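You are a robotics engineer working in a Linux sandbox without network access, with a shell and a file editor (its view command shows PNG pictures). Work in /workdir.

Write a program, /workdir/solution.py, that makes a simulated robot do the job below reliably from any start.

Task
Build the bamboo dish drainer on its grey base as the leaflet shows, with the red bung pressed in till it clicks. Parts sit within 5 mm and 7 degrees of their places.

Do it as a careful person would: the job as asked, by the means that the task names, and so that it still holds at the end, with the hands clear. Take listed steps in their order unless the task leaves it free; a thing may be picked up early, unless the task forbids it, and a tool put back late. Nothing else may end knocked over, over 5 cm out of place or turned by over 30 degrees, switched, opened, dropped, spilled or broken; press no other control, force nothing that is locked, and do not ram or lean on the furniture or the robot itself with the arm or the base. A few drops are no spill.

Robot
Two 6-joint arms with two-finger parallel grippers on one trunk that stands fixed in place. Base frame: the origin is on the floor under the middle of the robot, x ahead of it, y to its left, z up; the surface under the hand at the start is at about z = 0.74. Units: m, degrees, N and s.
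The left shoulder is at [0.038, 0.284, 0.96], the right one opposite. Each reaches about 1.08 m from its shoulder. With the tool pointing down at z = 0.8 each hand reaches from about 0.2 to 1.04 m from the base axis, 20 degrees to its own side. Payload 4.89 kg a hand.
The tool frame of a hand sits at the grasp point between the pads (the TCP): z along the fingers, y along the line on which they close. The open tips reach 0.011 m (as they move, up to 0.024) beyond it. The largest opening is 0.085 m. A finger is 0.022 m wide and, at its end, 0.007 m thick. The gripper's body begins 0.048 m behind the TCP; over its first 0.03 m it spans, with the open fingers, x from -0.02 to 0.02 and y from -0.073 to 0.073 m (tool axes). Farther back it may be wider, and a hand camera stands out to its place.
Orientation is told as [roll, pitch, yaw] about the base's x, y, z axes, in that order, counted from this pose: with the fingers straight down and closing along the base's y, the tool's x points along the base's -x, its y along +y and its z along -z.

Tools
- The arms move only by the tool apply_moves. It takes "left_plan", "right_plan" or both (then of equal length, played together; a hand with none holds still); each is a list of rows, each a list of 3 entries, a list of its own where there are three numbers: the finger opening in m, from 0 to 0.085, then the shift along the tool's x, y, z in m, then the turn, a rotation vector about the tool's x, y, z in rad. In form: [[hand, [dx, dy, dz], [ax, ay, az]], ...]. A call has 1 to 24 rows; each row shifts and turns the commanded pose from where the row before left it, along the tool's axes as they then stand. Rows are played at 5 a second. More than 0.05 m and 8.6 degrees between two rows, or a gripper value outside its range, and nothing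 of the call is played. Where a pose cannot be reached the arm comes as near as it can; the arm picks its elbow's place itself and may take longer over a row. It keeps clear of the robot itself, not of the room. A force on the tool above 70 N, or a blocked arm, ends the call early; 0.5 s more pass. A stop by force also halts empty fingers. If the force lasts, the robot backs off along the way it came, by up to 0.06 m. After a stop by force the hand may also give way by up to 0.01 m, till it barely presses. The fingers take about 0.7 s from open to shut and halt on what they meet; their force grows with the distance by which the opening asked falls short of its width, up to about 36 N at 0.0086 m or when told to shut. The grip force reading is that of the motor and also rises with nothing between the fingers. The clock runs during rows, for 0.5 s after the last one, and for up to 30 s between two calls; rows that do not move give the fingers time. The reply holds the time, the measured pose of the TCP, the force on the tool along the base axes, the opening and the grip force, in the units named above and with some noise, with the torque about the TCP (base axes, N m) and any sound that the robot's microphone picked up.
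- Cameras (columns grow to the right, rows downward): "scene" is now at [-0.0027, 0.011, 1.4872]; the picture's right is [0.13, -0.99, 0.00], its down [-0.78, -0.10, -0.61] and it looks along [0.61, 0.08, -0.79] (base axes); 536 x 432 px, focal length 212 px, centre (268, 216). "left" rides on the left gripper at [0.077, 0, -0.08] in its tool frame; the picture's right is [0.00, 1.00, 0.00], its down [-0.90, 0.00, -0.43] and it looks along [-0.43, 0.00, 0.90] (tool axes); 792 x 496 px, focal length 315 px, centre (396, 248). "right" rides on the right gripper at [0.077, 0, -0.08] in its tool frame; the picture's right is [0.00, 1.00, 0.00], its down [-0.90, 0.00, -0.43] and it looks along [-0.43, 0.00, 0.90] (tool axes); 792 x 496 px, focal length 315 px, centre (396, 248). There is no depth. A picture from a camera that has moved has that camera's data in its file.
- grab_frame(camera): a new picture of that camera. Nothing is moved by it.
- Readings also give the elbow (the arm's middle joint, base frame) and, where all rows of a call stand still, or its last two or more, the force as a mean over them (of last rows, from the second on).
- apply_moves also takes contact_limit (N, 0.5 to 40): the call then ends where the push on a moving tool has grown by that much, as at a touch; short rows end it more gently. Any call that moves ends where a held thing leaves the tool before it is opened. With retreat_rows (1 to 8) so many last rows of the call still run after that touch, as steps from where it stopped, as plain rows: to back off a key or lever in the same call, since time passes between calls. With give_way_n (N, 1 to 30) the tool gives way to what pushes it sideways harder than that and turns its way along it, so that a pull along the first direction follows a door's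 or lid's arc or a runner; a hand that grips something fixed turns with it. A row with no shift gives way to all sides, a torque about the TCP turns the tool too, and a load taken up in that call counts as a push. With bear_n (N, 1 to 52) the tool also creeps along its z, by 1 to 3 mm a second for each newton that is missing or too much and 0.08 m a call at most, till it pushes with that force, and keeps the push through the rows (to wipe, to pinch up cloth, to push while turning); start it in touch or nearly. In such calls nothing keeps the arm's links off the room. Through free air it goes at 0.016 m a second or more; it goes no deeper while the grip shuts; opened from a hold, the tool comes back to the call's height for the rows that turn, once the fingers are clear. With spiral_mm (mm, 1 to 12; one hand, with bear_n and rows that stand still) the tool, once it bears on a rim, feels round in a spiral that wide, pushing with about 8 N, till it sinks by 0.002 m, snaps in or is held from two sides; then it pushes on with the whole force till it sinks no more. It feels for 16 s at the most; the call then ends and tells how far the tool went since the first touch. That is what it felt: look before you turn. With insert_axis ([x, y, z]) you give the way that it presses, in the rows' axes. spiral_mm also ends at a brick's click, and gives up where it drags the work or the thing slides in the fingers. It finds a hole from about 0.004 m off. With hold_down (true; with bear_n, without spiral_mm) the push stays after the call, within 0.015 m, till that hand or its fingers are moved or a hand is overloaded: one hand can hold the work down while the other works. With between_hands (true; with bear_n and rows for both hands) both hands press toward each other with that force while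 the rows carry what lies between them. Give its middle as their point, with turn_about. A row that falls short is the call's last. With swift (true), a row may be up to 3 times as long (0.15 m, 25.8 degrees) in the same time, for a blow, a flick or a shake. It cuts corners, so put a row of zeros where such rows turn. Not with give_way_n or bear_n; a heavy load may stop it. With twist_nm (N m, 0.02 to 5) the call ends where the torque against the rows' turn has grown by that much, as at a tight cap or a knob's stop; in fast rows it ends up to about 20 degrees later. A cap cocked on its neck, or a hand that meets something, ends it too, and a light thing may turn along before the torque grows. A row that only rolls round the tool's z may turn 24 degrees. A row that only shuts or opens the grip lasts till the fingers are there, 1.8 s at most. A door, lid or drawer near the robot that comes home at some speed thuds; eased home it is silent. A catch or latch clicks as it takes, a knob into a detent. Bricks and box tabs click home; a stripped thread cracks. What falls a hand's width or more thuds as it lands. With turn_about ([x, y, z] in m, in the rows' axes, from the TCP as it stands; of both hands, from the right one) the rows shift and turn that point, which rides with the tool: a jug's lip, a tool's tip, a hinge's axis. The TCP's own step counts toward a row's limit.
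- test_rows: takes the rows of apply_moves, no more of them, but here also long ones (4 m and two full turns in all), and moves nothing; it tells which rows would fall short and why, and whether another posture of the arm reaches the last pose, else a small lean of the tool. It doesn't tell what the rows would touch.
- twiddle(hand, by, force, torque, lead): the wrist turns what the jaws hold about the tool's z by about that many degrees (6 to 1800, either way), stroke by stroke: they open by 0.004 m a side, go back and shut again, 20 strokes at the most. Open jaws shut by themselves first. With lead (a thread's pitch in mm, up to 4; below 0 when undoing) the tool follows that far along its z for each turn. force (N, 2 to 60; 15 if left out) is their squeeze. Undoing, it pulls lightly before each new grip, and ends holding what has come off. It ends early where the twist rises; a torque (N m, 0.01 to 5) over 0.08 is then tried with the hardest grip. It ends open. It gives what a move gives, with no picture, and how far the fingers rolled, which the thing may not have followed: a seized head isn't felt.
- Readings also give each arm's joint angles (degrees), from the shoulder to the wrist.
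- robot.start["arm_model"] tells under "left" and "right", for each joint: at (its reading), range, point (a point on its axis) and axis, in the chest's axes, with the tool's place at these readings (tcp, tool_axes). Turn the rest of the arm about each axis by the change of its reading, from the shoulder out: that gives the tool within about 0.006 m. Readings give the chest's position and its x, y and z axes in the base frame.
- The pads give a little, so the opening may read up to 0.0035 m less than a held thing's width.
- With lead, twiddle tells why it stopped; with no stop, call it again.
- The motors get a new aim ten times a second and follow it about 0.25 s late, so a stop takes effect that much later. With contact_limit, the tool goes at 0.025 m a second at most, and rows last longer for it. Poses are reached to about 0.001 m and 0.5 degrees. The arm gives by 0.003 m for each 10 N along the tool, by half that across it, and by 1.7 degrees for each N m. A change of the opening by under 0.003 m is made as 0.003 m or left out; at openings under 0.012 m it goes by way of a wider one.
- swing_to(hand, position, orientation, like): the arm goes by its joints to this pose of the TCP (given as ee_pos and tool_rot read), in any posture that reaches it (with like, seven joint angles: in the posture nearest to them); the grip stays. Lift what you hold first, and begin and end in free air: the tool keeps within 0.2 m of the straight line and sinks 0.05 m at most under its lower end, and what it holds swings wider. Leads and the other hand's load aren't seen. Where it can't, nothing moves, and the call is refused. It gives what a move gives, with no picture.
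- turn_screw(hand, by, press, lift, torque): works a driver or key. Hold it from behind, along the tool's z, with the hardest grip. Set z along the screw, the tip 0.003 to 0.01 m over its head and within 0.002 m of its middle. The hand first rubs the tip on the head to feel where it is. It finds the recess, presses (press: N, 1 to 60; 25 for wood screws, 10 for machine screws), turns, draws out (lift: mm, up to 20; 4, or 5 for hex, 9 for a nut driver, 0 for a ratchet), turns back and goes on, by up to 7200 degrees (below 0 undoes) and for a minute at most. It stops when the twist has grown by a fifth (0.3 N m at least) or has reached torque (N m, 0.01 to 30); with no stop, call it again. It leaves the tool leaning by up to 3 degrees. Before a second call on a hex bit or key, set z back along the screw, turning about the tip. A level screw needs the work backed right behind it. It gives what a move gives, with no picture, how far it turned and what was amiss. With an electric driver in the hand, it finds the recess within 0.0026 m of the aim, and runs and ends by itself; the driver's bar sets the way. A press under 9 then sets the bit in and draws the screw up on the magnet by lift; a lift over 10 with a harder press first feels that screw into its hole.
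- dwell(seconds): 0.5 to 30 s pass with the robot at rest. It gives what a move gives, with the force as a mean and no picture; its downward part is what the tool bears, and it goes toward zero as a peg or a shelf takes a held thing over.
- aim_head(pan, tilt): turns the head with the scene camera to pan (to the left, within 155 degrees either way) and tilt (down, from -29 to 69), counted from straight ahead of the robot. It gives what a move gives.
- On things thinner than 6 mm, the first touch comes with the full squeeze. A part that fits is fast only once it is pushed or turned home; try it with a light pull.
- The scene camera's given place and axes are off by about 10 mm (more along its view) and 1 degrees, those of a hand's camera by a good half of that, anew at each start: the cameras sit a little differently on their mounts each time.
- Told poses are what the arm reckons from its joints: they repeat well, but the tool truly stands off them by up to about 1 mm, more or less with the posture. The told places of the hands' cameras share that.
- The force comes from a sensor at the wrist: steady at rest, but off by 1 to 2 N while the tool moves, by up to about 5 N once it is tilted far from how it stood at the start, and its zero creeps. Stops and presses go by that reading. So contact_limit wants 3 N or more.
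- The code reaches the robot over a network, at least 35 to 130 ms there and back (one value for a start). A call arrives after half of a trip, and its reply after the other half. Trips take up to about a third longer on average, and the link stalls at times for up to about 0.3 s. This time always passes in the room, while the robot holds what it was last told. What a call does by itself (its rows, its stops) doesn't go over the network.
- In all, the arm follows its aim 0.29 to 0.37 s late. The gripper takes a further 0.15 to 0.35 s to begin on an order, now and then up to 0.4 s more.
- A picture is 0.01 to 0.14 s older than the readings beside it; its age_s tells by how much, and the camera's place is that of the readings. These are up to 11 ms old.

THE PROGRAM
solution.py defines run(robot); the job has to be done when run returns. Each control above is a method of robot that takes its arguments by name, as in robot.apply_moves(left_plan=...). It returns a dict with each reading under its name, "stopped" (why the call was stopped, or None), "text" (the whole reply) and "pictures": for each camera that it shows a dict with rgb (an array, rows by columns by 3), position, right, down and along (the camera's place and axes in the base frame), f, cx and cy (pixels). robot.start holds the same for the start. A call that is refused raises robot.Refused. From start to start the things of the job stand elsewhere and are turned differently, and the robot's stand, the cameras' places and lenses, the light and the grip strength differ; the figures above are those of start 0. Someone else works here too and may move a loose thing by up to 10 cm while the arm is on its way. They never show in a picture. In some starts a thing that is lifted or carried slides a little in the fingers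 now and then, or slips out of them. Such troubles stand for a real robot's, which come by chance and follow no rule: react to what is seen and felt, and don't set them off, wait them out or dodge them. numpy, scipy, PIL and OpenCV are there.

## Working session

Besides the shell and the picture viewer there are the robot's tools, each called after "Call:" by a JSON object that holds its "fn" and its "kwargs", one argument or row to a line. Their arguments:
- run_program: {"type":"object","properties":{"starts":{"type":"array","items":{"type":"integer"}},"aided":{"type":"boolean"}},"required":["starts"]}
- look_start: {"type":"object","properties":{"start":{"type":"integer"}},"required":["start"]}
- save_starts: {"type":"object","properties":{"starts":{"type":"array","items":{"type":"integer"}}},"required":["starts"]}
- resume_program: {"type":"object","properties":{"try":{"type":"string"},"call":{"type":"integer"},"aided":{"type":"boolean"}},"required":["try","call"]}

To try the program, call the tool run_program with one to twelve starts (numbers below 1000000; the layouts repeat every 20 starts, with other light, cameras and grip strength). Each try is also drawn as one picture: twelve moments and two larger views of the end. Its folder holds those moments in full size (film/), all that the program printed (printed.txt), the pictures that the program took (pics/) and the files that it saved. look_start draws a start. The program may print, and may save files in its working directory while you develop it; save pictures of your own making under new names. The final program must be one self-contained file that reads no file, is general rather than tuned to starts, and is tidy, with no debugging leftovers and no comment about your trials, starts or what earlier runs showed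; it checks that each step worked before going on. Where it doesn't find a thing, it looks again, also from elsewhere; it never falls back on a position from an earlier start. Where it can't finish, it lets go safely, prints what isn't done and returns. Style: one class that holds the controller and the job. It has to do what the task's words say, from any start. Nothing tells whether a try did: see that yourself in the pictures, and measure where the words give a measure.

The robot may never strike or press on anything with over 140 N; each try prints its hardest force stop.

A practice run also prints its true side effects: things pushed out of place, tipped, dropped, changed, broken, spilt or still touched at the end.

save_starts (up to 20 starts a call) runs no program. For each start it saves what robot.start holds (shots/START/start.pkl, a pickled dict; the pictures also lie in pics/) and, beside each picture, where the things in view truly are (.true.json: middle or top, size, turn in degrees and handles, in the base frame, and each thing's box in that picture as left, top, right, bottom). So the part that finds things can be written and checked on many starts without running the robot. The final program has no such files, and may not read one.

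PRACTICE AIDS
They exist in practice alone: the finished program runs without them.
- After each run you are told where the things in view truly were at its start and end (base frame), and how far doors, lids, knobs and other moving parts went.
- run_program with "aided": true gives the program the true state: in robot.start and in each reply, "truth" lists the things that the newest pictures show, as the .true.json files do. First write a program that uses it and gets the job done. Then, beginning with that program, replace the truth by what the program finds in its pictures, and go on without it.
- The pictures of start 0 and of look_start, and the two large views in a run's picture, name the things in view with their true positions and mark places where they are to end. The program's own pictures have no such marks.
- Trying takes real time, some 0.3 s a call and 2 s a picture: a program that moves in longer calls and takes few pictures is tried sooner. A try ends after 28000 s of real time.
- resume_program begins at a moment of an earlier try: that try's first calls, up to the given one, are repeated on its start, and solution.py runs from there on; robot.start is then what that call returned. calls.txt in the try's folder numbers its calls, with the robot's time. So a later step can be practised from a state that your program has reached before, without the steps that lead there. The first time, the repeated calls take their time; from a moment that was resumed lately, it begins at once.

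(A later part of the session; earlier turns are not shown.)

```bash
cd /workdir; cat src/e_job.py
```

```text
# ---------------------------------------------------------------- the job

PARKED = {"left": (0.36, 0.33, 1.10), "right": (0.36, -0.40, 1.10)}
SETTLED = np.array([1.5 * MM, 1.5 * MM, 0.4 * MM, 0.3 * DEG, 0.3 * DEG, 1 * DEG])
NUDGED = np.array([5 * MM, 5 * MM, 1.5 * MM, 1 * DEG, 1 * DEG, 3 * DEG])
GRIPPED = np.array([1 * MM, 0.3 * MM, 1 * MM, 0.3 * DEG, 1 * DEG, 0.3 * DEG])
SLID = np.array([4 * MM, 0.3 * MM, 7 * MM, 0.3 * DEG, 5 * DEG, 0.3 * DEG])
MARGINS = (7 * MM, 4 * MM, 2.5 * MM)
SLACKS = ((0, 0), (0, 4), (-12, 0), (12, 0), (-12, 4), (12, 4), (-24, 1.5), (24, 1.5))
REACHED = np.repeat([3.5 * MM, 1.5 * DEG], 3)
TRUST = np.repeat([0.3, 0.12], 3)
HOME = 2.2 * MM
OFFSETS = np.mgrid[-3:3:25j, -3:3:25j, 0:1].reshape(3, -1).T * MM
CATCH = np.exp(-np.square(OFFSETS - OFFSETS[:, None]).sum(2) / (0.75 * MM) ** 2)


DBG = []


class Mishap(Exception):
    """A step did not work; the text tells what was noticed."""


class Thing:
    def __init__(self, shape, pose):
        self.shape, self.pose = shape, pose

    @property
    def centre(self):
        return self.pose[:3, 3]

    def points(self, spacing=0.005):
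        return carry_points(self.pose, self.shape.skin(spacing))


class DrainerBuilder:
    """Moves one hand at a time, and keeps track of where everything on the bench is."""

    def __init__(self, robot):
        self.robot, self.readings = robot, robot.start
        self.aims = {hand: self.tool(hand) for hand in HANDS}
        self.openings = dict.fromkeys(HANDS, FULL_OPEN)
        self.told = {hand: invert(self.tool(hand)) @ camera_pose(robot.start["pictures"][hand]) for hand in HANDS}
        self.mounts = {hand: mount.copy() for hand, mount in self.told.items()}
        self.hand, self.parked = "left", set()
        self.tray, self.bench, self.things, self.held = None, None, [], None
        self.leads, self.whim = [], 0

    # ------------------------------------------------------------ moving

    def tool(self, hand=None):
        """The measured pose of a hand."""
        hand = hand or self.hand
        rot = Rotation.from_euler("xyz", self.readings[hand + "_tool_rot"], degrees=True).as_matrix()
        return make_pose(rot @ TOOL_DOWN, self.readings[hand + "_ee_pos"])

    @property
    def aim(self):
        return self.aims[self.hand]

    @property
    def gap(self):
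        return self.readings[self.hand + "_finger_gap"]

    def move(self, poses, rest=0, step=0.045, **options):
        """Takes the tool through the poses in straight lines; returns why it didn't get there, if so.

        Rows count from the commanded pose, which is reckoned along and drawn gently to the readings.
        """
        path = [self.aim]
        for pose in poses:
            start, offset = path[-1], pose_offset(pose, path[-1])
            count = int(max(np.linalg.norm(offset[:3]) / step, np.linalg.norm(offset[3:]) / 0.14)) + 1
            path += [nudged(start, offset * share) for share in np.arange(1, count + 1) / count]
        path += [path[-1]] * rest
        steps = [invert(before) @ after for before, after in zip(path, path[1:])]
        rows = [[float(self.openings[self.hand]), s[:3, 3].tolist(), turn_vector(s[:3, :3]).tolist()] for s in steps]
        self.parked.discard(self.hand)
        for first in range(0, len(rows), 24):
            self.readings = self.robot.apply_moves(**{self.hand + "_plan": rows[first:first + 24]}, **options)
            if self.readings["stopped"]:
                break
        stopped, tool, aim = self.readings["stopped"], self.tool(), path[-1]
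        if stopped:
            way = unit(aim[:3, 3] - path[-2][:3, 3])
            aim = shifted(aim, way * (way @ (tool - aim)[:3, 3]))
        error = pose_offset(tool, aim)
        reached = (abs(error) < REACHED).all()
        self.aims[self.hand] = nudged(aim, TRUST * error) if reached else tool
        DBG.append(("err", error)) if not reached else 0
        if self.held and self.gap < self.held.grip.width - 0.005:
            name, self.held = self.held.shape.name, None
            self.leads.append(tool[:3, 3])
            raise Mishap(f"the {name} has left the fingers")
        return stopped or (None if reached else "the arm has fallen short of its aim")

    def glide(self, poses, **options):
        """A move that nothing should stop."""
        stopped = self.move(poses, **options)
        if stopped:
            self.leads.append(self.tool()[:3, 3])
            raise Mishap(stopped)

    def set_opening(self, opening):
        self.openings[self.hand] = min(opening, FULL_OPEN)
        self.move([], rest=1)

    def obstacles(self, but=None):
        """Points on all that a hand must keep off."""
        points = np.vstack([carry_points(self.bench, FENCE)] + [t.points() for t in self.things if t is not but])
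        return points[points[:, 2] > self.tray.centre[2] + 2 * MM]

    def level(self, points):
        """The height of the bench, or of what lies flat on it, under each point."""
        heights = np.full(len(points), self.bench[2, 3])
        for thing in self.things:
            if thing.shape in FLAT:
                over = (abs(carry_points(invert(thing.pose), points)) < thing.shape.high)[:, :2].all(1)
                heights += over * FLAT[thing.shape]
        return heights

    def arm_room(self, balls, points=None):
        """How far the arm is from the wall, the bench and the points."""
        room = np.minimum(ARM_LIMIT + self.bench[1, 3] - balls[..., 1], balls[..., 2] - self.bench[2, 3] - 0.06).min(-1)
        if points is None:
            return room
        high = points[points[:, 2] > balls[:, 2].min() - 0.08]
        return np.min(np.linalg.norm(high - balls[:, None], axis=2) - 0.06, initial=room)

    def hand_room(self, tool, hull, points):
        """How far the hand is from the points and from what is under it."""
        corners = carry_points(tool, hull.corners)
        return min(hull.room(tool, points), (corners[:, 2] - self.level(corners)).min())

    def room(self, tool, hull, points):
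        return min(self.hand_room(tool, hull, points), self.arm_room(arm_posture(self.hand, tool).balls, points))

    def hull(self, opening):
        """The hand on its way to an opening, with what it holds."""
        boxes = hand_boxes(self.gap) + hand_boxes(max(opening, self.gap))
        return Hull(boxes + self.load(np.eye(4)))

    def load(self, tool):
        """Boxes around the held thing."""
        return self.held.shape.boxes(tool @ self.held.pose) if self.held else []

    def route(self, target):
        """The lowest way across from above the hand to above the target that leaves room, or the roomiest."""
        hull, points = self.hull(self.openings[self.hand]), self.obstacles()
        across, best = sweep(self.hand, self.aim, target), (-1, None)
        for height in np.arange(across[:, 2, 3].min(), self.bench[2, 3] + 0.42, 0.015):
            across[:, 2, 3] = np.maximum(across[:, 2, 3], height)
            if (arm_posture(self.hand, across).span < 0.812).all():
                room = min(self.hand_room(tool, hull, points) for tool in across)
                if room > best[0] + MM:
                    best = room, across.copy()
                if room > 0.9 * AMPLE_ROOM:
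                    break
        if best[0] < 2 * MM:
            raise Mishap("there is no free way for the hand")
        for tool in best[1][1:-1]:
            tool[1, 3] += 1.3 * min(self.arm_room(arm_posture(self.hand, tool).balls) - 0.01, 0)
        return best[1]

    def travel(self, target, descend=True):
        """Up, across and down to the target, ending at rest."""
        across = self.route(target)
        up = [across[0]] * 2 if across[0][2, 3] > self.aim[2, 3] + MM else []
        down = [across[-1], target] if descend and across[-1][2, 3] > target[2, 3] + MM else []
        self.glide([*up, *across[1:], *down], rest=2)

    def park(self):
        if self.hand not in self.parked:
            self.travel(make_pose(TOOL_DOWN, PARKED[self.hand]))
            self.parked.add(self.hand)

    def use(self, hand):
        """Makes this the working hand, with the other one out of its way."""
        self.hand = HANDS[1 - HANDS.index(hand)]
        self.park()
        self.hand = hand

    def hands_for(self, point):
        """Both hands, the one on that side of the tray first."""
        return HANDS if point[1] > self.tray.centre[1] + 0.1 else HANDS[::-1]

    # ------------------------------------------------------------ looking

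    def look(self):
        """A picture by the working hand, which is at rest in free air."""
        picture = self.robot.grab_frame(camera=self.hand)["pictures"][self.hand]
        tool = camera_pose(picture) @ invert(self.told[self.hand])
        return View(picture, self.mounts[self.hand], self.hand, tool, self.gap)

    def look_around(self, middle, distance, openings=(FULL_OPEN,) * 3):
        """Pictures of a point from up to three sides."""
        mount, points, views = self.mounts[self.hand], self.obstacles(), []
        sight = mount[:3, :3] @ unit(np.array([0, -0.19, 1]))
        bearing = arm_posture(self.hand, make_pose(TOOL_DOWN, middle)).bearing
        for side, opening in zip((-1, 0, 1), (0, 0, 0) if self.held else openings):
            for swing, slant in ((70, 20), (55, 30), (40, 40), (70, 5), (35, 20), (35, 0)):
                rot = turn((bearing + side * swing * DEG) * EZ) @ TOOL_DOWN
                rot = rot @ turn((np.arctan2(-sight[0], sight[2]) - slant * DEG) * EY)
                tool = make_pose(rot, middle - rot @ (distance * sight + mount[:3, 3]))
                if arm_posture(self.hand, tool).possible and self.room(tool, self.hull(opening), points) > 0.018:
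                    self.openings[self.hand] = opening
                    self.travel(tool)
                    views.append(self.look())
                    break
        return views

    def looks(self, views, but=None):
        """The views, each with the boxes that may hide a thing in it."""
        others = [b for t in self.things if t is not but for b in t.shape.boxes(t.pose)]
        return [(view, view.hand_boxes + others + self.load(view.tool)) for view in views]

    def patch(self, middle, radius):
        """A grid of points around middle, on the bench or on what lies flat on it."""
        grid = np.mgrid[AREA_X[0]:AREA_X[1] + 0.03:0.005, AREA_Y[0]:AREA_Y[1]:0.005, 0:1].reshape(3, -1).T
        grid = carry_points(self.bench, grid)
        grid = grid[np.linalg.norm((grid - middle)[:, :2], axis=1) < radius]
        grid[:, 2] = self.level(grid)
        return grid

    def find_tray(self):
        """Finds the tray roughly with the head's camera, turning the head if need be."""
        region = np.mgrid[0.3:0.95:0.01, -0.4:0.5:0.01, 0:1].reshape(3, -1).T + BENCH_HEIGHT * EZ
        picture = self.robot.start["pictures"]["scene"]
        for pan in (0, 15, -15, None):
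            view = View(picture, camera_pose(picture))
            guesses = guess_poses(TRAY, [(view, view.masked(view.colours((0.6, 0), make_pose(pos=(0.6, 0, BENCH_HEIGHT)))["grey"], []))], region, 2)
            if guesses and guesses[0][1] > 0.8:
                pose = guesses[0][0]
                self.tray = Thing(TRAY, make_pose(turn(wrap(2 * heading(pose)) / 2 * EZ), (*pose[:2, 3], BENCH_HEIGHT)))
                self.things, self.bench = [self.tray], self.tray.pose
                return
            if pan is not None:
                self.readings = self.robot.aim_head(pan=pan, tilt=50)
                picture = self.robot.grab_frame(camera="scene")["pictures"]["scene"]
        raise Mishap("the base is nowhere to be seen")

    def calibrate_cameras(self):
        """Finds how each camera sits on its hand, and with that the tray's true place."""
        views = []
        for hand in HANDS[::-1]:
            self.use(hand)
            mount = self.mounts[hand]
            own = self.look_around(self.tray.centre, 0.29, (FULL_OPEN, 0.05, 0.025))
            pads = seek_pose(PadShape(own[0].gap), np.eye(4), [(own[0], (), own[0].tool)],
                             np.repeat([8 * MM, 0.3 * DEG], 3), 20000)
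            mount[:] = invert(pads.pose) @ mount
            spread = np.array([0.012, 0.012, MM, 0.001, 0.001, 0.03])
            fits = [seek_pose(TRAY, self.tray.pose @ twin, self.looks(own[1:2], self.tray), spread, 6000)
                    for twin in TRAY.twins]
            self.tray.pose = calibrate(own, max(fits, key=lambda fit: fit.share).pose)
            views += own
        self.bench = self.tray.pose = calibrate(views, self.tray.pose)
        if min(fit_pose(TRAY, self.tray.pose, [look], SETTLED).share for look in self.looks(views, self.tray)) < 0.5:
            raise Mishap("the pictures of the base don't agree")

    def at_rest(self, thing):
        """Its pose, put right in height and tilt if it plainly stands on its seat or on level ground."""
        pose, shape = thing.pose, thing.shape
        up = np.sign(pose[2, 2]) * pose[:3, 2]
        if shape in FLAT or angle_between(up, EZ) > 3 * DEG:
            return pose
        if self.on_tray(thing):
            height = self.tray.centre[2] + next(place for place in PLACES if place.shape is shape).pose[2, 3]
        else:
            height = self.level(thing.centre[None])[0] - shape.low[2]
        if abs(height - pose[2, 3]) > 3.5 * MM:
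            return pose
        return make_pose(turn_between(up, EZ) @ pose[:3, :3], (*pose[:2, 3], height))

    def review(self, views, middle, radius):
        """Measures the things around middle anew, and forgets those that are no longer there."""
        for thing in list(self.things):
            shape = thing.shape
            if np.linalg.norm((thing.points() - middle)[:, :2], axis=1).min() > radius:
                continue
            if shape.colour == "green" and len(views) < 2:
                continue
            looks = self.looks(views, thing)
            fit = fit_pose(shape, thing.pose, looks, SETTLED * freedom(shape), self.at_rest(thing))
            if fit.count >= 30 and fit.share < 0.6:
                wider = seek_pose(shape, thing.pose, looks, NUDGED * freedom(shape))
                fit = wider if wider.share > fit.share + 0.15 else fit
            DBG.append(("review", shape.name, fit.share, fit.count, pose_offset(fit.pose, thing.pose)))
            if fit.count >= 30 and fit.share >= 0.45:
                self.relocate(thing, fit.pose)
            elif fit.count >= 40 and thing is not self.tray:
                self.things.remove(thing)
                self.leads.append(thing.centre)
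            elif fit.count >= 150 and fit.share < 0.3:
                self.leads.append(thing.centre)

    def relocate(self, thing, pose):
        """Gives a thing a new pose; what is on the tray goes with the tray."""
        change = pose @ invert(thing.pose)
        for rider in list(filter(self.on_tray, self.things)) if thing is self.tray else [thing]:
            rider.pose = change @ rider.pose

    def on_tray(self, thing):
        return (abs(carry_points(invert(self.tray.pose), thing.centre)) < TRAY.high)[:2].all()

    def missing(self, shape):
        return STOCK[shape] - sum(thing.shape is shape for thing in self.things + [self.held] if thing)

    def survey(self, middle, distance=0.45):
        """Looks the bench over around middle, and adds what it finds there to the known things."""
        middle = np.r_[middle[:2], self.tray.centre[2]]
        self.use(self.hand if self.held else self.hands_for(middle)[0])
        views = self.look_around(middle, distance)
        colours = [view.colours(middle, self.bench) for view in views]
        self.follow_tray(views, colours)
        self.review(views, middle, 0.45 * distance)
        for shapes in ((RACK, MAT), (RAIL, FOOT), (POST, PEG), (CUP, BUNG)):
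            misses = 0
            while views and misses < 2:
                misses += not self.discover(shapes, views, colours, middle, 0.65 * distance)

    def follow_tray(self, views, colours):
        """Finds the tray anew if the views don't show it where it was."""
        fit = fit_pose(TRAY, self.tray.pose, self.looks(views, self.tray), SETTLED * freedom(TRAY))
        if fit.count < 300 or fit.share > 0.5:
            return
        ballots = [(view, view.masked(votes["grey"], [])) for view, votes in zip(views, colours)]
        region = self.patch(self.tray.centre, 0.15) * (1, 1, 0) + self.bench[2, 3] * EZ
        for pose, _ in guess_poses(TRAY, ballots, region, 2):
            found = seek_pose(TRAY, TRAY.aligned(pose, self.tray.pose), [(view, view.hand_boxes) for view in views],
                              NUDGED * freedom(TRAY), 6000)
            DBG.append(("follow", fit.share, found.share, found.count, pose_offset(found.pose, self.tray.pose)))
            if found.share > max(0.4, fit.share + 0.1):
                return self.relocate(self.tray, found.pose)

    def discover(self, shapes, views, colours, middle, radius):
        """Adds the things of these shapes that the views show and that aren't known yet; tells whether any."""
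        known = [b for t in self.things if t.shape not in FLAT for b in t.shape.boxes(t.pose)]
        looks, fits, count, wanted = self.looks(views), [], len(self.things), sum(map(self.missing, shapes))
        for shape in filter(self.missing, shapes):
            ballots = [(view, view.masked(votes[shape.colour], known + self.load(view.tool)))
                       for view, votes in zip(views, colours)]
            fits += [(shape, fit_pose(shape, self.tray.pose @ place.pose, looks, SETTLED))
                     for place in self.open_places() if place.shape is shape]
            for pose, score in guess_poses(shape, ballots, self.patch(middle, radius), wanted + 3):
                for half_turn in range(1 if shape is PEG or shape.is_round and abs(pose[2, 2]) > 0.95 else 2):
                    start = make_pose(turn(half_turn * np.pi * EZ) @ pose[:3, :3], pose[:3, 3])
                    fits.append((shape, seek_pose(shape, start, looks, NUDGED * freedom(shape), 1000)))
        for shape, fit in sorted(fits, key=lambda f: -f[1].proof):
            if self.missing(shape) and fit.share > 0.45 and not self.overlaps(Thing(shape, fit.pose)):
                again = seek_pose(shape, fit.pose, self.looks(views), NUDGED * freedom(shape) * (1, 1, 2, 2, 2, 1), 6000)
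                fit = max(fit, again, key=lambda f: f.proof)
                if fit.proof > 35 and not self.overlaps(Thing(shape, fit.pose)):
                    self.things.append(Thing(shape, self.at_rest(Thing(shape, fit.pose))))
                    DBG.append((shape.name, fit.share, fit.count, fit.pose, views[0].hand))
        return len(self.things) > count

    def overlaps(self, thing):
        """Whether a thing would be in the bench or in another thing."""
        points = thing.points()
        return points[:, 2].min() < self.bench[2, 3] - 3.5 * MM or any(
            other.shape.contains(carry_points(invert(other.pose), points), 1.5 * MM).mean() > 0.25
            for other in self.things if (other.shape in FLAT) == (thing.shape in FLAT))

    def find_everything(self):
        """Surveys wherever something was amiss, and then the whole bench, till nothing is missing."""
        leads, self.leads = self.leads, []
        if leads:
            self.survey(np.mean(leads[-1:], 0), 0.36)
        for x, y in ((-0.04, 0.38), (-0.04, -0.37), (-0.03, 0), (0.04, -0.3), (-0.12, -0.45), (-0.1, 0.45)):
            if any(self.missing(shape) for shape in STOCK):
                self.survey(carry_points(self.bench, (x, y, 0)))
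        self.leads = []
```

```bash
cd /workdir; cat src/f_plan.py src/g_work.py; cat tools/z_dev.py tools/z_full.py
```

```text
    # ------------------------------------------------------------ planning

    def occupant(self, place):
        """The thing that sits in a place, if any."""
        for thing in self.things:
            if thing.shape is place.shape:
                offset = pose_offset(thing.pose, thing.shape.aligned(self.tray.pose @ place.pose, thing.pose))
                if (np.linalg.norm(offset[:3]) < 4.5 * MM and abs(offset[2]) < 3 * MM
                        and np.linalg.norm(offset[3:]) < 6 * DEG):
                    return thing
        return None

    def seat(self, place):
        """Where a part has to go to fit the notches or the hole that take it, as they stand now."""
        pose = self.tray.pose @ place.pose
        if place.shape not in JOINTS:
            return pose
        carrier, joints = JOINTS[place.shape]
        carriers = [self.occupant(other) for other in PLACES if other.shape is carrier]
        if not all(carriers):
            raise Mishap(f"a {carrier.name} is out of its place")
        points = np.vstack([carry_points(thing.pose, joints) for thing in carriers])
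        points[:, 2] = pose[2, 3]
        across = abs((points - pose[:3, 3]) @ pose[:3, :3]) * (place.shape is not RAIL, 1, 0)
        points = points[across.max(1) < 0.012]
        way = unit(points[-1] - points[0]) if len(points) > 1 else pose[:3, 0]
        return make_pose(turn_between(pose[:3, 0], way * np.sign(way @ pose[:3, 0])) @ pose[:3, :3], points.mean(0))

    def strain(self, hand, tools, widths):
        """How awkward tool poses are for an arm; infinite where it can't take them or rise from them."""
        here, above = arm_posture(hand, tools), arm_posture(hand, shifted(tools, 0.12 * EZ))
        lean, room = angle_between(tools[..., :3, 2], -EZ), self.arm_room(here.balls)
        cost = (lean / (28 * DEG)) ** 2 + (here.roll / (130 * DEG)) ** 4 + np.maximum(above.span - 0.76, 0) / 0.02
        cost += np.maximum(0.025 - room, 0) / 0.006 + self.whim * RANDOM.random(cost.shape)
        for row, width in enumerate(widths):
            lowest = (tools[row, :, 2, :3] @ hand_hull(width).corners.T).min(1) + tools[row, :, 2, 3]
            cost[row, lowest < self.bench[2, 3] + MM] = np.inf
        return np.where(here.possible & above.possible & (lean < 68 * DEG) & (room > 0.006), cost, np.inf)

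    def crowding(self, hand, tool, width, points):
        """What it costs to stand so near other things, and the best opening there."""
        shut = self.hand_room(tool, hand_hull(width), points)
        best = np.inf, FULL_OPEN
        if shut < MM or self.arm_room(arm_posture(hand, tool).balls, points) < 0.006:
            return best
        for rank, margin in enumerate(MARGINS):
            opening = round(width + 2 * margin, 4)
            room = min(shut, self.hand_room(tool, hand_hull(opening), points))
            if room > MM and 0.7 * rank < best[0]:
                best = min(best, (0.7 * rank + 4 * max(1 - room / 0.007, 0) ** 2, opening))
        return best

    def plan(self, hand, thing, goals, options, goal_costs=0):
        """The easiest of the grips in options for bringing a thing to one of the goal poses, or None.

        Stances are checked for room only once they are the easiest ones left.
        """
        if thing.shape.is_round and thing is not self.held:
            thing.pose = thing.pose @ make_pose(turn(np.arctan2(thing.pose[2, 1], thing.pose[2, 0]) * EZ))
        starts = [thing.pose] if thing is self.held else thing.pose @ thing.shape.twins
        points, widths = self.obstacles(thing), [grip.width for grip in options]
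        tools = [np.array(poses) @ np.array([grip.tool for grip in options])[:, None] for poses in (starts, goals)]
        costs = [self.strain(hand, tools[0], widths) + [[grip.cost] for grip in options],
                 self.strain(hand, tools[1], widths) + goal_costs]
        if thing is self.held:
            costs[0][:] = 0
        near = [points[cKDTree(np.array(poses)[:, :2, 3]).query(points[:, :2])[0] < 0.3] for poses in (starts, goals)]
        totals, openings, best = costs[0].min(1) + costs[1].min(1), {}, SimpleNamespace(cost=np.inf)
        while totals.min() < best.cost - len(openings) / 500 and len(openings) < 6000:
            row = totals.argmin()
            columns = [cost[row].argmin() for cost in costs]
            for end, column in enumerate(columns):
                if (end, row, column) not in openings and (end or thing is not self.held):
                    cost, openings[end, row, column] = self.crowding(hand, tools[end][row, column], widths[row], near[end])
                    costs[end][row, column] += cost
                    if cost == np.inf:
                        break
            totals[row] = costs[0][row].min() + costs[1][row].min()
            cost = costs[0][row, columns[0]] + costs[1][row, columns[1]]
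            if cost < best.cost:
                best = SimpleNamespace(
                    cost=cost, hand=hand, thing=thing, grip=options[row], twin=thing.shape.twins[columns[0]],
                    goal=goals[columns[1]], openings=[openings.get((end, row, columns[end])) for end in (0, 1)])
        return best if best.cost < np.inf else None

    def clearings(self, thing, rest, slacks=SLACKS[:1]):
        """Poses in which a thing could be let go to rest so, well away from all else, and their costs.

        With a slack it is let go some degrees askew or some mm high, and rights itself.
        """
        shape, (x, y) = thing.shape, np.mgrid[AREA_X[0]:AREA_X[1]:42j, AREA_Y[0]:AREA_Y[1]:120j]
        grid = carry_points(self.bench, np.dstack([x, y, 0 * x]))
        spots = grid[1:-1, 1:-1].reshape(-1, 3)
        edges = [carry_points(t.pose, t.shape.edges[0]) if t.shape in FLAT else t.points()
                 for t in self.things if t is not thing]
        tree = cKDTree(np.vstack(edges + [grid[0], grid[-1], grid[:, 0], grid[:, -1]])[:, :2])
        footprint = np.linspace(shape.low, shape.high, 9) * (EZ if shape.is_round else EX) @ rest.T
        aside = spots[:, 1] - self.tray.centre[1]
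        poses, costs = [], []
        for rot in turn(np.outer(np.arange(0, 360, 15) * DEG, EZ)):
            room = tree.query((spots[:, None] + footprint @ rot.T)[..., :2])[0].min(1) - shape.high[1]
            cost = np.maximum(0.045 - room, 0) / 0.012 + 2 * abs(aside) + np.where(room < 0.008, np.inf, 0)
            for zone in (aside < -0.2, abs(aside) <= 0.2, aside > 0.2):
                spot = np.flatnonzero(zone)[cost[zone].argmin()]
                for tilt, drop in slacks:
                    leaning = rot @ turn(tilt * DEG * (EY if shape.is_round else EX)) @ rest
                    height = self.level(spots[[spot]])[0] - (shape.skin(0.002) @ leaning[2]).min() + drop * MM
                    poses.append(make_pose(leaning, (*spots[spot, :2], height)))
                    costs.append(cost[spot] + (abs(tilt) / 10 + drop / 4) ** 2)
        return np.array(poses), np.array(costs)

    def easiest(self, things, goals, options, goal_costs=0):
        """The first plan for one of the things that is easy, or else the easiest, or None."""
        plans = []
        for thing in things:
            for hand in self.hands_for(thing.centre):
                plan = self.plan(hand, thing, goals, options, goal_costs)
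                if plan:
                    plan.cost += hand != self.hand
                    plans.append(plan)
                    if plan.cost < 2.5:
                        return plan
        return min(plans, key=lambda plan: plan.cost, default=None)

    def plan_filling(self, place):
        """A plan that sets a part into the place, or else one that brings a part nearer to that."""
        shape, seated = place.shape, [self.occupant(other) for other in PLACES]
        loose = sorted((t for t in self.things if t.shape is shape and t not in seated), key=lambda t: t.centre[0])
        loose = [thing for thing in loose if self.on_tray(thing)] or loose
        if not loose:
            raise Mishap(f"no {shape.name} is to be found")
        plan = self.easiest(loose, self.seat(place) @ shape.twins, [grip for grip in grips(shape) if grip.firm])
        if plan:
            plan.place = place
            return plan
        for thing in loose:
            stages = [(turn_between(thing.pose[2, :3], EZ), SLACKS[:2])]
            if shape in (PEG, POST):
                stages = [(shape.rests[1], SLACKS[:2])]
            elif angle_between(thing.pose[:3, 2], EZ) > 30 * DEG:
                stages.insert(0, (shape.rests[0], SLACKS))
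            for rest, slacks in stages:
                goals, costs = self.clearings(thing, rest, slacks)
                plan = self.easiest([thing], goals, grips(shape), costs)
                if plan:
                    plan.place = None
                    return plan
        raise Mishap(f"there is no way to grip a {shape.name}")

    def plan_riddance(self, place):
        """A plan that sets the held thing into the place, or else one that puts it down."""
        held = self.held
        grip = SimpleNamespace(tool=invert(held.pose), width=held.grip.width, cost=0)
        if place and place.shape is held.shape and held.grip.firm:
            plan = self.plan(self.hand, held, self.seat(place) @ held.shape.twins, [grip])
            if plan:
                plan.place = place
                return plan
        for rest in held.shape.rests:
            goals, costs = self.clearings(held, rest, SLACKS[:2])
            plan = self.plan(self.hand, held, goals, [grip], costs)
            if plan:
                plan.place = None
                return plan
        raise Mishap(f"there is nowhere to put the {held.shape.name}")

    # ------------------------------------------------------------ picking and placing

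    def above(self, tool, thing):
        """The tool's pose, drawn back till the fingers are clear of the thing."""
        rise = thing.points()[:, 2].max() - tool[2, 3] + 0.04
        return shifted(tool, np.clip(rise, 0.03, 0.12) * way_out(tool))

    def pick(self, plan):
        thing, grip = plan.thing, plan.grip
        self.use(plan.hand)
        self.openings[self.hand] = plan.openings[0]
        self.travel(self.above(thing.pose @ plan.twin @ grip.tool, thing))
        self.review([self.look()], thing.centre, 0.04)
        if thing not in self.things:
            raise Mishap(f"the {thing.shape.name} is no longer where it was")
        tool = thing.pose @ plan.twin @ grip.tool
        self.glide([self.above(tool, thing), tool], contact_limit=6)
        self.set_opening(0)
        if not -3.5 * MM < self.gap - grip.width < 2.5 * MM:
            self.leads.append(thing.centre)
            self.set_opening(plan.openings[0])
            raise Mishap(f"the fingers have missed the {thing.shape.name}")
        self.things.remove(thing)
        miss = carry_points(invert(self.tool()), tool[:3, 3]) * (1, 0, 1)
        self.held, thing.grip, thing.pose = thing, grip, shifted(invert(grip.tool), miss)
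        self.glide([shifted(self.aim, 0.02 * EZ)], contact_limit=15)

    def check_grip(self, view):
        """Measures how the held thing sits in the fingers."""
        held, looks = self.held, [(view, view.hand_boxes, view.tool)]
        fit = fit_pose(held.shape, held.pose, looks, GRIPPED)
        if fit.share < 0.85:
            slid = seek_pose(held.shape, held.pose, looks, SLID, 6000)
            fit = slid if slid.share > fit.share + 0.06 else fit
        DBG.append(("grip", held.shape.name, fit.share, fit.count, pose_offset(fit.pose, held.pose)))
        if fit.share > 0.4:
            held.pose = fit.pose

    def tool_for(self, goal):
        """The pose of the tool, near its present one, that puts the held thing at the goal."""
        return self.held.shape.aligned(goal, self.aim @ self.held.pose) @ invert(self.held.pose)

    def press(self, seated, force, way=(), beyond=2 * MM):
        """Follows the way, then pushes straight down with about that force at most.

        Returns how far the tool stays above the pose seated.
        """
        start = way[-1] if way else self.aim
        drop = start[2, 3] - seated[2, 3] + beyond
        stroke = [shifted(start, -share ** 1.5 * drop * EZ) for share in np.arange(1, 13) / 12]
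        self.move([*way, *stroke], contact_limit=force)
        DBG.append(("press", force, pose_offset(self.tool(), seated), self.readings[self.hand + "_force"], self.readings.get("heard", ""), self.readings["stopped"]))
        return self.tool()[2, 3] - seated[2, 3]

    def tap_in(self, place, chances, doubt):
        """Taps the held part down where the way in is likeliest, till it sinks home; tells whether it did.

        chances, one for each of OFFSETS, are lowered around each miss. The rim may be higher than thought by doubt.
        """
        seated = self.tool_for(self.seat(place))
        for _ in range(5):
            offset = OFFSETS[(CATCH @ chances).argmax()]
            start = shifted(seated, offset + (place.depth + 2.5 * MM + doubt) * EZ)
            level = shifted(self.aim, max(start[2, 3] - self.aim[2, 3], 0) * EZ)
            height = self.press(seated, 7, [level, shifted(start, (level - start)[2, 3] * EZ), start, start])
            if place.shape is BUNG and height < place.depth - 0.3 * MM + doubt:
                height = self.press(seated, 32, beyond=0.011)
            elif HOME < height < place.depth + MM:
                height = self.press(seated, 10, beyond=3 * MM)
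            if self.readings.get("heard") == "snap" or height < (0 if place.shape is BUNG else HOME):
                return True
            miss = (OFFSETS - (self.tool() - seated)[:3, 3])[:, :2]
            chances *= 1 - 0.8 * np.exp(-dot(miss, miss) / (0.6 * MM) ** 2)
        self.glide([shifted(self.aim, (place.depth + 0.008 - height) * EZ)], rest=2, step=0.005)
        return False

    def line_up(self, place):
        """Measures the held part and its seat, and again from over the seat if that is further off than thought."""
        for _ in range(3):
            view = self.look()
            self.check_grip(view)
            self.review([view], self.seat(place)[:3, 3], 0.11 if place.shape is RAIL else 0.03)
            if self.leads:
                raise Mishap(f"things have moved around the place of the {place.name}")
            seated = self.tool_for(self.seat(place))
            offset = pose_offset(seated, view.tool)
            if np.linalg.norm(offset[:2]) < 3 * MM and np.linalg.norm(offset[3:]) < 2 * DEG:
                return
            self.glide([shifted(seated, max(-offset[2], place.depth + 0.015) * EZ)], rest=2, step=0.01)

    def set_in(self, plan):
        place = plan.place
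        self.travel(shifted(plan.goal @ invert(self.held.pose), (place.depth + 0.022) * EZ))
        chances = 1 / (1 + dot(OFFSETS, OFFSETS) / (1.3 * MM) ** 2) ** 2
        for attempt in range(4):
            self.line_up(place)
            if self.tap_in(place, chances, attempt * 0.7 * MM):
                self.let_go(plan.openings[1], self.seat(place))
                if not self.occupant(place):
                    raise Mishap(f"the {place.name} doesn't sit in its place")
                return
        raise Mishap(f"the {place.name} doesn't go in")

    def set_down(self, plan):
        """Puts the held thing down at a clearing."""
        self.travel(shifted(plan.goal @ invert(self.held.pose), 0.025 * EZ))
        self.check_grip(self.look())
        tool = self.tool_for(plan.goal)
        self.press(tool, 3, [shifted(tool, 0.006 * EZ)], MM)
        upright = angle_between(plan.goal[:3, 2], EZ) < 30 * DEG
        self.let_go(plan.openings[1], make_pose(turn_between(plan.goal[:3, 2], EZ) @ plan.goal[:3, :3], plan.goal[:3, 3])
                    if upright else plan.goal)

    def let_go(self, opening, expected):
        """Opens the fingers, draws the hand back and looks where the thing has come to rest."""
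        thing, self.held = self.held, None
        thing.pose = thing.shape.aligned(expected, self.tool() @ thing.pose)
        self.things.append(thing)
        if self.aim[2, 3] < self.tool()[2, 3] - 2 * MM:
            self.move([self.tool()])
        self.set_opening(opening)
        self.glide([self.above(self.aim, thing)], rest=2, step=0.012)
        self.review([self.look()], thing.centre, 0.03)

    # ------------------------------------------------------------ the whole job

    def fill(self, place, anew):
        """Takes one step toward filling a place. A held thing is put down if it isn't for there, or if anew."""
        if self.held:
            plan = self.plan_riddance(None if anew else place)
        else:
            plan = self.plan_filling(place)
        DBG.append(("plan", plan))
        if not self.held:
            self.pick(plan)
        (self.set_in if plan.place else self.set_down)(plan)

    def back_off(self):
        """Draws the hand back from where something went amiss."""
        with contextlib.suppress(Mishap):
            self.move([shifted(self.aim, 0.05 * way_out(self.aim))], rest=2, step=0.012)
        if self.held:
            self.check_grip(self.look())

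    def open_places(self):
        return [place for place in PLACES if not self.occupant(place)]

    def build(self):
        self.find_tray()
        self.calibrate_cameras()
        tries, troubled, inspected = dict.fromkeys([place.name for place in PLACES], 0), True, False
        troubles = 0
        while not (inspected and not self.open_places()) and troubles < 8:
            try:
                if troubled or self.leads:
                    self.find_everything()
                    troubled = False
                if not self.open_places():
                    self.survey(self.tray.centre, 0.4)
                    inspected = True
                    continue
                place, inspected = self.open_places()[0], False
                tries[place.name] += 1
                if tries[place.name] > 7:
                    break
                self.whim = tries[place.name] - 1
                self.fill(place, anew=tries[place.name] % 3 == 0)
            except Mishap as mishap:
                print("Trouble:", mishap)
                DBG.append(("TROUBLE", str(mishap)))
                troubled, troubles = True, troubles + 1
                self.back_off()
        self.use(self.hand)
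        self.park()
        print("Not done:", [place.name for place in self.open_places()])


# ---- development wrapper
import pickle, time, traceback
np.set_printoptions(precision=2, suppress=True, linewidth=200)
class Recorder:
    def __init__(s, r):
        s._r = r; s.start = r.start; s.Refused = r.Refused; s.f = open('log.pkl', 'wb'); s.n = 0; s.dump('start', {}, r.start)
    def dump(s, name, kw, rep):
        rep = dict(rep); rep['pictures'] = {k: dict(p, rgb=cv2.imencode('.png', np.asarray(p['rgb']))[1]) for k, p in rep.get('pictures', {}).items()}
        pickle.dump((name, kw, rep), s.f); s.f.flush()
    def __getattr__(s, name):
        def call(**kw):
            rep = getattr(s._r, name)(**kw); s.n += 1; s.dump(name, kw, dict(rep, snap=snapshot(s.job)) if name == 'grab_frame' else rep); return rep
        return call
def md(d): return np.r_[d[:3]*1000, d[3:]/DEG]
def show(job):
    for t in job.things: print('  ', t.shape.name, t.centre*1000, 'axis', t.pose[:3, 2], 'yaw %.1f' % (heading(t.pose)/DEG))
def snapshot(job):
    return dict(things=[(t.shape.name, t.pose.copy()) for t in job.things], held=(job.held.shape.name, job.held.pose.copy()) if job.held else None,
                mounts={h: m.copy() for h, m in job.mounts.items()}, told=job.told, bench=job.bench, hand=job.hand)
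def fmt(x):
    if isinstance(x, np.ndarray) and x.shape == (6,): return str(md(x))
    if isinstance(x, np.ndarray) and x.shape == (3,): return str(x*1000)
    if isinstance(x, np.ndarray) and x.shape == (4, 4): return str(x[:3, 3]*1000) + str(x[:3, 2])
    if isinstance(x, float): return '%.2f' % x
    if isinstance(x, SimpleNamespace) and hasattr(x, 'grip'):
        t0 = x.thing.pose @ x.twin @ x.grip.tool if x.thing is not DBG.job.held else DBG.job.aim; t1 = x.goal @ x.grip.tool
        f = lambda t: 'lean %2.0f roll %4.0f' % (angle_between(t[:3, 2], -EZ)/DEG, arm_posture(x.hand, t).roll/DEG)
        return '%s %s %s c%.1f w%.0f open %s at %s | %s | %s' % (x.place.name if x.place else 'STAGE ' + x.thing.shape.name, x.hand, '', x.cost, x.grip.width*1000, [round((o or 0)*1000) for o in x.openings], x.thing.centre*1000, f(t0), f(t1))
    return str(x)
class Log(list):
    def append(s, x):
        s.f.write('%4d %6.1f %s\n' % (s.r.n, s.job.readings['time_s'], ' '.join(map(fmt, x)))); s.f.flush()
def run(robot):
    global DBG
    r = Recorder(robot); r.job = job = DrainerBuilder(r)
    DBG = Log(); DBG.f = open('dbg.txt', 'w'); DBG.r = r; DBG.job = job
    try: job.build()
    except Exception: traceback.print_exc()
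    print('calls', r.n, 't', job.readings['time_s'])
    pickle.dump(([(t.shape.name, t.pose) for t in job.things], job.mounts, job.bench), open('state.pkl', 'wb'))
```

```bash
cd /workdir; tools/mk.sh tools/z_dev.py tools/z_full.py; python3 -c "import ast;ast.parse(open('solution.py').read())"; cat tools/dbg.sh tools/calls.py tools/pp.py tools/zoom.py tools/lib.py
```

```text
1525 solution.py
#!/bin/bash
# usage: dbg.sh run from to
awk -v a=${2:-0} -v b=${3:-99999} '$1>=a && $1<=b' /workdir/runs/$1/dbg.txt | sed -e 's/stopped in row \([0-9]*\).*changed by.*/STOP\1/' -e 's/  */ /g' -e 's/\[ /[/g' | cut -c1-170
import sys
exec(open('/workdir/tools/lib.py').read())
L=readlog('/workdir/runs/'+sys.argv[1])
for n in range(int(sys.argv[2]),min(int(sys.argv[3])+1,len(L))):
    name,kw,rep=L[n]
    if name=='grab_frame': print(n,'pic',kw['camera'],list(rep['pictures'].values())[0].get('age_s')); continue
    h='left' if 'left_plan' in kw else 'right'
    rows=kw.get(h+'_plan',[])
    print(n,rep['time_s'],h[0],len(rows),'o%.0f'%(rows[0][0]*1000) if rows else name,{k:v for k,v in kw.items() if 'plan' not in k} or '',np.array(rep[h+'_ee_pos'])*1000,rep[h+'_tool_rot'],rep[h+'_force'],rep[h+'_wrist_torque'],'g%.1f'%(rep[h+'_finger_gap']*1000),rep[h+'_grip_force'],(rep['stopped'] or '')[:18],{k:v for k,v in rep.items() if 'sound' in k or 'hear' in k} or '')
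# usage: pp.py run call... : shows the pictures taken at these calls (with optional crop)
import sys,pickle,cv2,numpy as np
exec(open('/workdir/tools/lib.py').read())
L=readlog('/workdir/runs/'+sys.argv[1]); ims=[]
for a in sys.argv[2:]:
    n=int(a)
    while L[n][0]!='grab_frame': n-=1
    p=list(decode(L[n][2])['pictures'].values())[0]
    ims.append(label(np.ascontiguousarray(np.asarray(p['rgb'])[::-1,::-1,::-1]),n))
cv2.imwrite('/workdir/v/pp.png',tile(ims,1584))
# zoom.py run x,y,z(mm base) size(mm) calls...
exec(open('/workdir/tools/lib.py').read())
L=readlog('/workdir/runs/'+sys.argv[1]); P=np.array(eval(sys.argv[2]))*MM; S=float(sys.argv[3])*MM; ims=[]
cand=[n for n in range(len(L)) if L[n][0]=='grab_frame'] if len(sys.argv)<5 else list(map(int,sys.argv[4:]))
out=[]
for n in cand:
    p=list(L[n][2]['pictures'].values())[0]; c=campose(p); l=carry_points(invert(c),P)
    if l[2]<.02: continue
    uv=l[:2]/l[2]*p['f']+[p['cx'],p['cy']]
    if not (20<uv[0]<770 and 20<uv[1]<480): continue
    out.append((l[2],n,uv,p))
if len(sys.argv)<5: print([(n,round(z*1000)) for z,n,_,_ in sorted(out,key=lambda o:o[0])][:60]); sys.exit()
for z,n,uv,p in out:
    rgb=cv2.imdecode(p['rgb'],1); k=520/(S/z*p['f'])
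    M=np.array([[-k,0,260+k*uv[0]],[0,-k,260+k*uv[1]]])
    im=cv2.warpAffine(rgb,M,(520,520),flags=cv2.INTER_CUBIC)[...,::-1]
    lo,hi=np.percentile(im,[1,99]); im=np.clip((im.astype(float)-lo)/(hi-lo),0,1)**.75*255
    ims.append(label(np.ascontiguousarray(im.astype('u1')),'%d %.0f'%(n,z*1000)))
cv2.imwrite('/workdir/v/pp.png',tile(ims,1560))
import glob,pickle,sys,time,json,os
_src=''.join(open(f).read() for f in sorted(glob.glob('/workdir/src/[a-y]_*.py')))
open('/tmp/_sol.py','w').write(_src)
exec(compile(_src,'/tmp/_sol.py','exec'))
np.set_printoptions(precision=2,suppress=True,linewidth=200)
def campose(p): return make_pose(Rotation.from_matrix(np.c_[p['right'],p['down'],p['along']]).as_matrix(),p['position'])
def toolof(st,h): return make_pose(Rotation.from_euler('xyz',st[h+'_tool_rot'],degrees=True).as_matrix()@TOOL_DOWN,st[h+'_ee_pos'])
def md(d): return np.r_[d[:3]*1000,d[3:]/DEG]
def draw(v,items,s=2,crop=True,pad=12):
    """items: (shape,pose,boxes,carrier)"""
    S=[(Sighting(sh,p,v,b,c),p) for sh,p,b,c in items]; S=[x for x in S if len(x[0].points)]
    lo,hi=np.array([0,0]),np.array(v.rgb.shape[1::-1])
    if crop and S:
        uv=np.vstack([v.project(carry_points(g.carrier@p,g.points)) for g,p in S]); lo=np.maximum(uv.min(0)-pad,0).astype(int); hi=(uv.max(0)+pad).astype(int)
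    im=cv2.resize(np.clip(255*(v.rgb[lo[1]:hi[1],lo[0]:hi[0],::-1]/255)**.8,0,255).astype('u1'),None,fx=s,fy=s,interpolation=cv2.INTER_CUBIC)
    for g,p in S:
        m,w,_,_=g.measure(p,1.5)
        for q,mi,wi in zip(v.project(carry_points(g.carrier@p,g.points)),m,w):
            c=(255,0,0) if wi<.3 else (0,255,0) if abs(mi)<.8 else (0,0,255)
            x,y=((q-lo+.5)*s-.5).round().astype(int); k=2 if s>1.5 else 1; im[max(y,0):y+k,max(x,0):x+k]=c
    return np.ascontiguousarray(im[::-1,::-1] if v.hand else im)
def tile(ims,W=1600):
    rows=[];cur=[];w=0
    for im in ims:
        im=im[:,:W]
        if w+im.shape[1]>W: rows.append(cur);cur=[];w=0
        cur.append(im);w+=im.shape[1]
    rows.append(cur); out=[]
    for r in rows:
        h=max(i.shape[0] for i in r); x=np.hstack([np.pad(i,((0,h-i.shape[0]),(0,0),(0,0))) for i in r]); out.append(np.pad(x,((0,0),(0,W-x.shape[1]),(0,0))))
    return np.vstack(out)
def label(im,t): cv2.putText(im,str(t),(2,14),0,.5,(0,255,255),2); return im
def readlog(d):
    out=[]
    with open(d+'/log.pkl','rb') as f:
        while True:
            try: out.append(pickle.load(f))
            except Exception: break
    return out
def decode(rep):
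    rep=dict(rep); rep['pictures']={k:dict(p,rgb=cv2.imdecode(p['rgb'],1)) for k,p in rep.get('pictures',{}).items()}; return rep
class Done(Exception): pass
class Replay:
    class Refused(Exception): pass
    def __init__(s,d): s.log=readlog(d); s.start=decode(s.log[0][2]); s.n=0
    def __getattr__(s,name):
        def call(**kw):
            s.n+=1
            if s.n>=len(s.log): raise Done()
            if s.log[s.n][0]!=name: raise Done('diverged %d %s %s'%(s.n,name,s.log[s.n][0]))
            return decode(s.log[s.n][2])
        return call
def show(job):
    for t in job.things: print('  ', t.shape.name, t.centre*1000, 'axis', t.pose[:3, 2], 'yaw %.1f' % (heading(t.pose)/DEG))
```

Call:
{"fn": "run_program", "kwargs": {
  "starts": [2,4,5,19]
}}

```text
start 2: the program ran to its end; ended at 572 s after 265 calls; force stops 0; side effects: none; picture: runs/010_start2/film.png
truly, at the start (base frame, m): notched drainer foot middle [0.53, 0.417, 0.76], turned -90.0 degrees; drilled drainer rail middle [0.55, 0.521, 0.761], turned 0.0 degrees; notched drainer foot middle [0.53, 0.365, 0.76], turned -90.0 degrees; drilled drainer rail middle [0.55, 0.469, 0.761], turned 0.0 degrees; plate peg middle [0.636, -0.207, 0.799], turned -91.0 degrees; plate peg middle [0.636, -0.257, 0.799], turned -91.0 degrees; plate peg middle [0.589, -0.157, 0.799], turned -91.0 degrees; plate peg middle [0.588, -0.207, 0.799], turned -91.0 degrees; plate peg middle [0.588, -0.257, 0.799], turned -91.0 degrees; tall glass post middle [0.637, -0.157, 0.823], turned -91.0 degrees; plate peg middle [0.587, -0.307, 0.799], turned -91.0 degrees; plate peg middle [0.541, -0.156, 0.799], turned -91.0 degrees; plate peg middle [0.54, -0.206, 0.799], turned -91.0 degrees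; plate peg middle [0.54, -0.256, 0.799], turned -91.0 degrees; plate peg middle [0.539, -0.306, 0.799], turned -91.0 degrees; tall glass post middle [0.635, -0.307, 0.823], turned -91.0 degrees
truly, at the end (base frame, m): notched drainer foot middle [0.581, 0.039, 0.758], turned -90.0 degrees; drilled drainer rail middle [0.539, 0.144, 0.763], turned -90.0 degrees; notched drainer foot middle [0.581, 0.249, 0.758], turned -90.0 degrees; drilled drainer rail middle [0.623, 0.144, 0.763], turned -90.0 degrees; plate peg middle [0.538, 0.096, 0.81], turned -69.0 degrees; plate peg middle [0.539, 0.127, 0.81], turned -77.0 degrees; plate peg middle [0.539, 0.16, 0.81], turned -50.0 degrees; plate peg middle [0.539, 0.192, 0.81], turned -38.0 degrees; plate peg middle [0.539, 0.224, 0.81], turned -45.0 degrees; tall glass post middle [0.538, 0.064, 0.834], turned -79.0 degrees; plate peg middle [0.622, 0.096, 0.81], turned -35.0 degrees; plate peg middle [0.623, 0.128, 0.81], turned -52.0 degrees; plate peg middle [0.622, 0.16, 0.81], turned -39.0 degrees; plate peg middle [0.622, 0.192, 0.81], turned -41.0 degrees; plate peg middle [0.622, 0.224, 0.81], turned -77.0 degrees; tall glass post middle [0.622, 0.064, 0.834], turned -64.0 degrees
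Trouble: the arm has fallen short of its aim
Not done: []
calls 265 t 571.7

start 4: the program ran to its end; ended at 546 s after 246 calls; force stops 0; side effects: none; picture: runs/010_start4/film.png
truly, at the start (base frame, m): notched drainer foot middle [0.53, 0.317, 0.76], turned -90.0 degrees; drilled drainer rail middle [0.55, 0.421, 0.761], turned 0.0 degrees; notched drainer foot middle [0.53, 0.265, 0.76], turned -90.0 degrees; drilled drainer rail middle [0.55, 0.369, 0.761], turned 0.0 degrees; plate peg middle [0.659, -0.293, 0.799], turned -89.0 degrees; plate peg middle [0.66, -0.343, 0.799], turned -89.0 degrees; plate peg middle [0.61, -0.244, 0.799], turned -89.0 degrees; plate peg middle [0.611, -0.294, 0.799], turned -89.0 degrees; plate peg middle [0.612, -0.344, 0.799], turned -89.0 degrees; tall glass post middle [0.658, -0.243, 0.823], turned -89.0 degrees; plate peg middle [0.612, -0.394, 0.799], turned -89.0 degrees; plate peg middle [0.562, -0.245, 0.799], turned -89.0 degrees; plate peg middle [0.563, -0.295, 0.799], turned -89.0 degrees; plate peg middle [0.564, -0.345, 0.799], turned -89.0 degrees; plate peg middle [0.564, -0.395, 0.799], turned -89.0 degrees; tall glass post middle [0.66, -0.393, 0.823], turned -89.0 degrees
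truly, at the end (base frame, m): notched drainer foot middle [0.581, -0.062, 0.758], turned -90.0 degrees; drilled drainer rail middle [0.539, 0.043, 0.763], turned -90.0 degrees; notched drainer foot middle [0.581, 0.148, 0.758], turned -90.0 degrees; drilled drainer rail middle [0.623, 0.044, 0.763], turned -90.0 degrees; plate peg middle [0.539, 0.027, 0.81], turned 8.0 degrees; plate peg middle [0.539, -0.005, 0.81], turned 15.0 degrees; plate peg middle [0.623, -0.004, 0.81], turned -33.0 degrees; plate peg middle [0.539, 0.123, 0.81], turned -47.0 degrees; plate peg middle [0.539, 0.092, 0.81], turned -22.0 degrees; tall glass post middle [0.623, -0.036, 0.834], turned -60.0 degrees; plate peg middle [0.539, 0.059, 0.81], turned -12.0 degrees; plate peg middle [0.623, 0.124, 0.81], turned -71.0 degrees; plate peg middle [0.623, 0.092, 0.81], turned -32.0 degrees; plate peg middle [0.623, 0.059, 0.81], turned -30.0 degrees; plate peg middle [0.623, 0.028, 0.81], turned -19.0 degrees; tall glass post middle [0.539, -0.037, 0.834], turned -45.0 degrees
Trouble: the arm has fallen short of its aim
Not done: []
calls 246 t 546.2

start 5: the program ran to its end; ended at 587 s after 256 calls; force stops 0; side effects: none; picture: runs/010_start5/film.png
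truly, at the start (base frame, m): notched drainer foot middle [0.58, 0.417, 0.76], turned -90.0 degrees; drilled drainer rail middle [0.6, 0.521, 0.761], turned 0.0 degrees; notched drainer foot middle [0.58, 0.365, 0.76], turned -90.0 degrees; drilled drainer rail middle [0.6, 0.469, 0.761], turned 0.0 degrees; plate peg middle [0.698, -0.183, 0.799], turned -81.0 degrees; plate peg middle [0.706, -0.233, 0.799], turned -81.0 degrees; plate peg middle [0.643, -0.141, 0.799], turned -81.0 degrees; plate peg middle [0.651, -0.191, 0.799], turned -81.0 degrees; plate peg middle [0.659, -0.24, 0.799], turned -81.0 degrees; tall glass post middle [0.691, -0.134, 0.823], turned -81.0 degrees; plate peg middle [0.666, -0.29, 0.799], turned -81.0 degrees; plate peg middle [0.596, -0.149, 0.799], turned -81.0 degrees; plate peg middle [0.604, -0.198, 0.799], turned -81.0 degrees; plate peg middle [0.611, -0.247, 0.799], turned -81.0 degrees; plate peg middle [0.619, -0.297, 0.799], turned -81.0 degrees; tall glass post middle [0.714, -0.282, 0.823], turned -81.0 degrees
truly, at the end (base frame, m): notched drainer foot middle [0.629, 0.249, 0.758], turned -90.0 degrees; drilled drainer rail middle [0.672, 0.144, 0.763], turned -90.0 degrees; notched drainer foot middle [0.63, 0.039, 0.758], turned -90.0 degrees; drilled drainer rail middle [0.588, 0.144, 0.763], turned -90.0 degrees; plate peg middle [0.588, 0.128, 0.81], turned -73.0 degrees; plate peg middle [0.588, 0.096, 0.81], turned 12.0 degrees; plate peg middle [0.671, 0.096, 0.81], turned -38.0 degrees; plate peg middle [0.588, 0.224, 0.81], turned -40.0 degrees; plate peg middle [0.588, 0.192, 0.81], turned -25.0 degrees; tall glass post middle [0.672, 0.064, 0.834], turned -68.0 degrees; plate peg middle [0.588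, 0.16, 0.81], turned -24.0 degrees; plate peg middle [0.672, 0.224, 0.81], turned -65.0 degrees; plate peg middle [0.672, 0.192, 0.81], turned -25.0 degrees; plate peg middle [0.672, 0.16, 0.81], turned -23.0 degrees; plate peg middle [0.672, 0.128, 0.81], turned -19.0 degrees; tall glass post middle [0.587, 0.064, 0.834], turned -58.0 degrees
Trouble: the arm has fallen short of its aim
Not done: []
calls 256 t 587.0

start 19: the program ran to its end; ended at 524 s after 244 calls; force stops 0; side effects: none; picture: runs/010_start19/film.png
truly, at the start (base frame, m): notched drainer foot middle [0.53, 0.417, 0.76], turned -90.0 degrees; drilled drainer rail middle [0.555, 0.55, 0.761], turned 159.0 degrees; notched drainer foot middle [0.54, 0.354, 0.76], turned 77.0 degrees; drilled drainer rail middle [0.55, 0.469, 0.761], turned 0.0 degrees; plate peg middle [0.633, -0.181, 0.799], turned -87.0 degrees; plate peg middle [0.635, -0.23, 0.799], turned -87.0 degrees; plate peg middle [0.583, -0.133, 0.799], turned -87.0 degrees; plate peg middle [0.585, -0.183, 0.799], turned -87.0 degrees; plate peg middle [0.587, -0.233, 0.799], turned -87.0 degrees; tall glass post middle [0.63, -0.131, 0.823], turned -87.0 degrees; plate peg middle [0.59, -0.283, 0.799], turned -87.0 degrees; plate peg middle [0.535, -0.135, 0.799], turned -87.0 degrees; plate peg middle [0.537, -0.185, 0.799], turned -87.0 degrees; plate peg middle [0.539, -0.235, 0.799], turned -87.0 degrees; plate peg middle [0.542, -0.285, 0.799], turned -87.0 degrees; tall glass post middle [0.638, -0.28, 0.823], turned -87.0 degrees
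truly, at the end (base frame, m): notched drainer foot middle [0.581, 0.248, 0.758], turned -90.0 degrees; drilled drainer rail middle [0.538, 0.142, 0.763], turned 90.0 degrees; notched drainer foot middle [0.58, 0.038, 0.758], turned 90.0 degrees; drilled drainer rail middle [0.622, 0.143, 0.763], turned -90.0 degrees; plate peg middle [0.538, 0.126, 0.81], turned -77.0 degrees; plate peg middle [0.538, 0.094, 0.81], turned 4.0 degrees; plate peg middle [0.622, 0.094, 0.81], turned -39.0 degrees; plate peg middle [0.538, 0.222, 0.81], turned -49.0 degrees; plate peg middle [0.538, 0.19, 0.81], turned -29.0 degrees; tall glass post middle [0.622, 0.063, 0.834], turned -77.0 degrees; plate peg middle [0.538, 0.158, 0.81], turned -34.0 degrees; plate peg middle [0.622, 0.222, 0.81], turned -51.0 degrees; plate peg middle [0.622, 0.191, 0.81], turned -46.0 degrees; plate peg middle [0.622, 0.158, 0.81], turned -36.0 degrees; plate peg middle [0.622, 0.126, 0.81], turned -22.0 degrees; tall glass post middle [0.538, 0.062, 0.834], turned -58.0 degrees
Trouble: the arm has fallen short of its aim
Not done: []
calls 244 t 523.8
```

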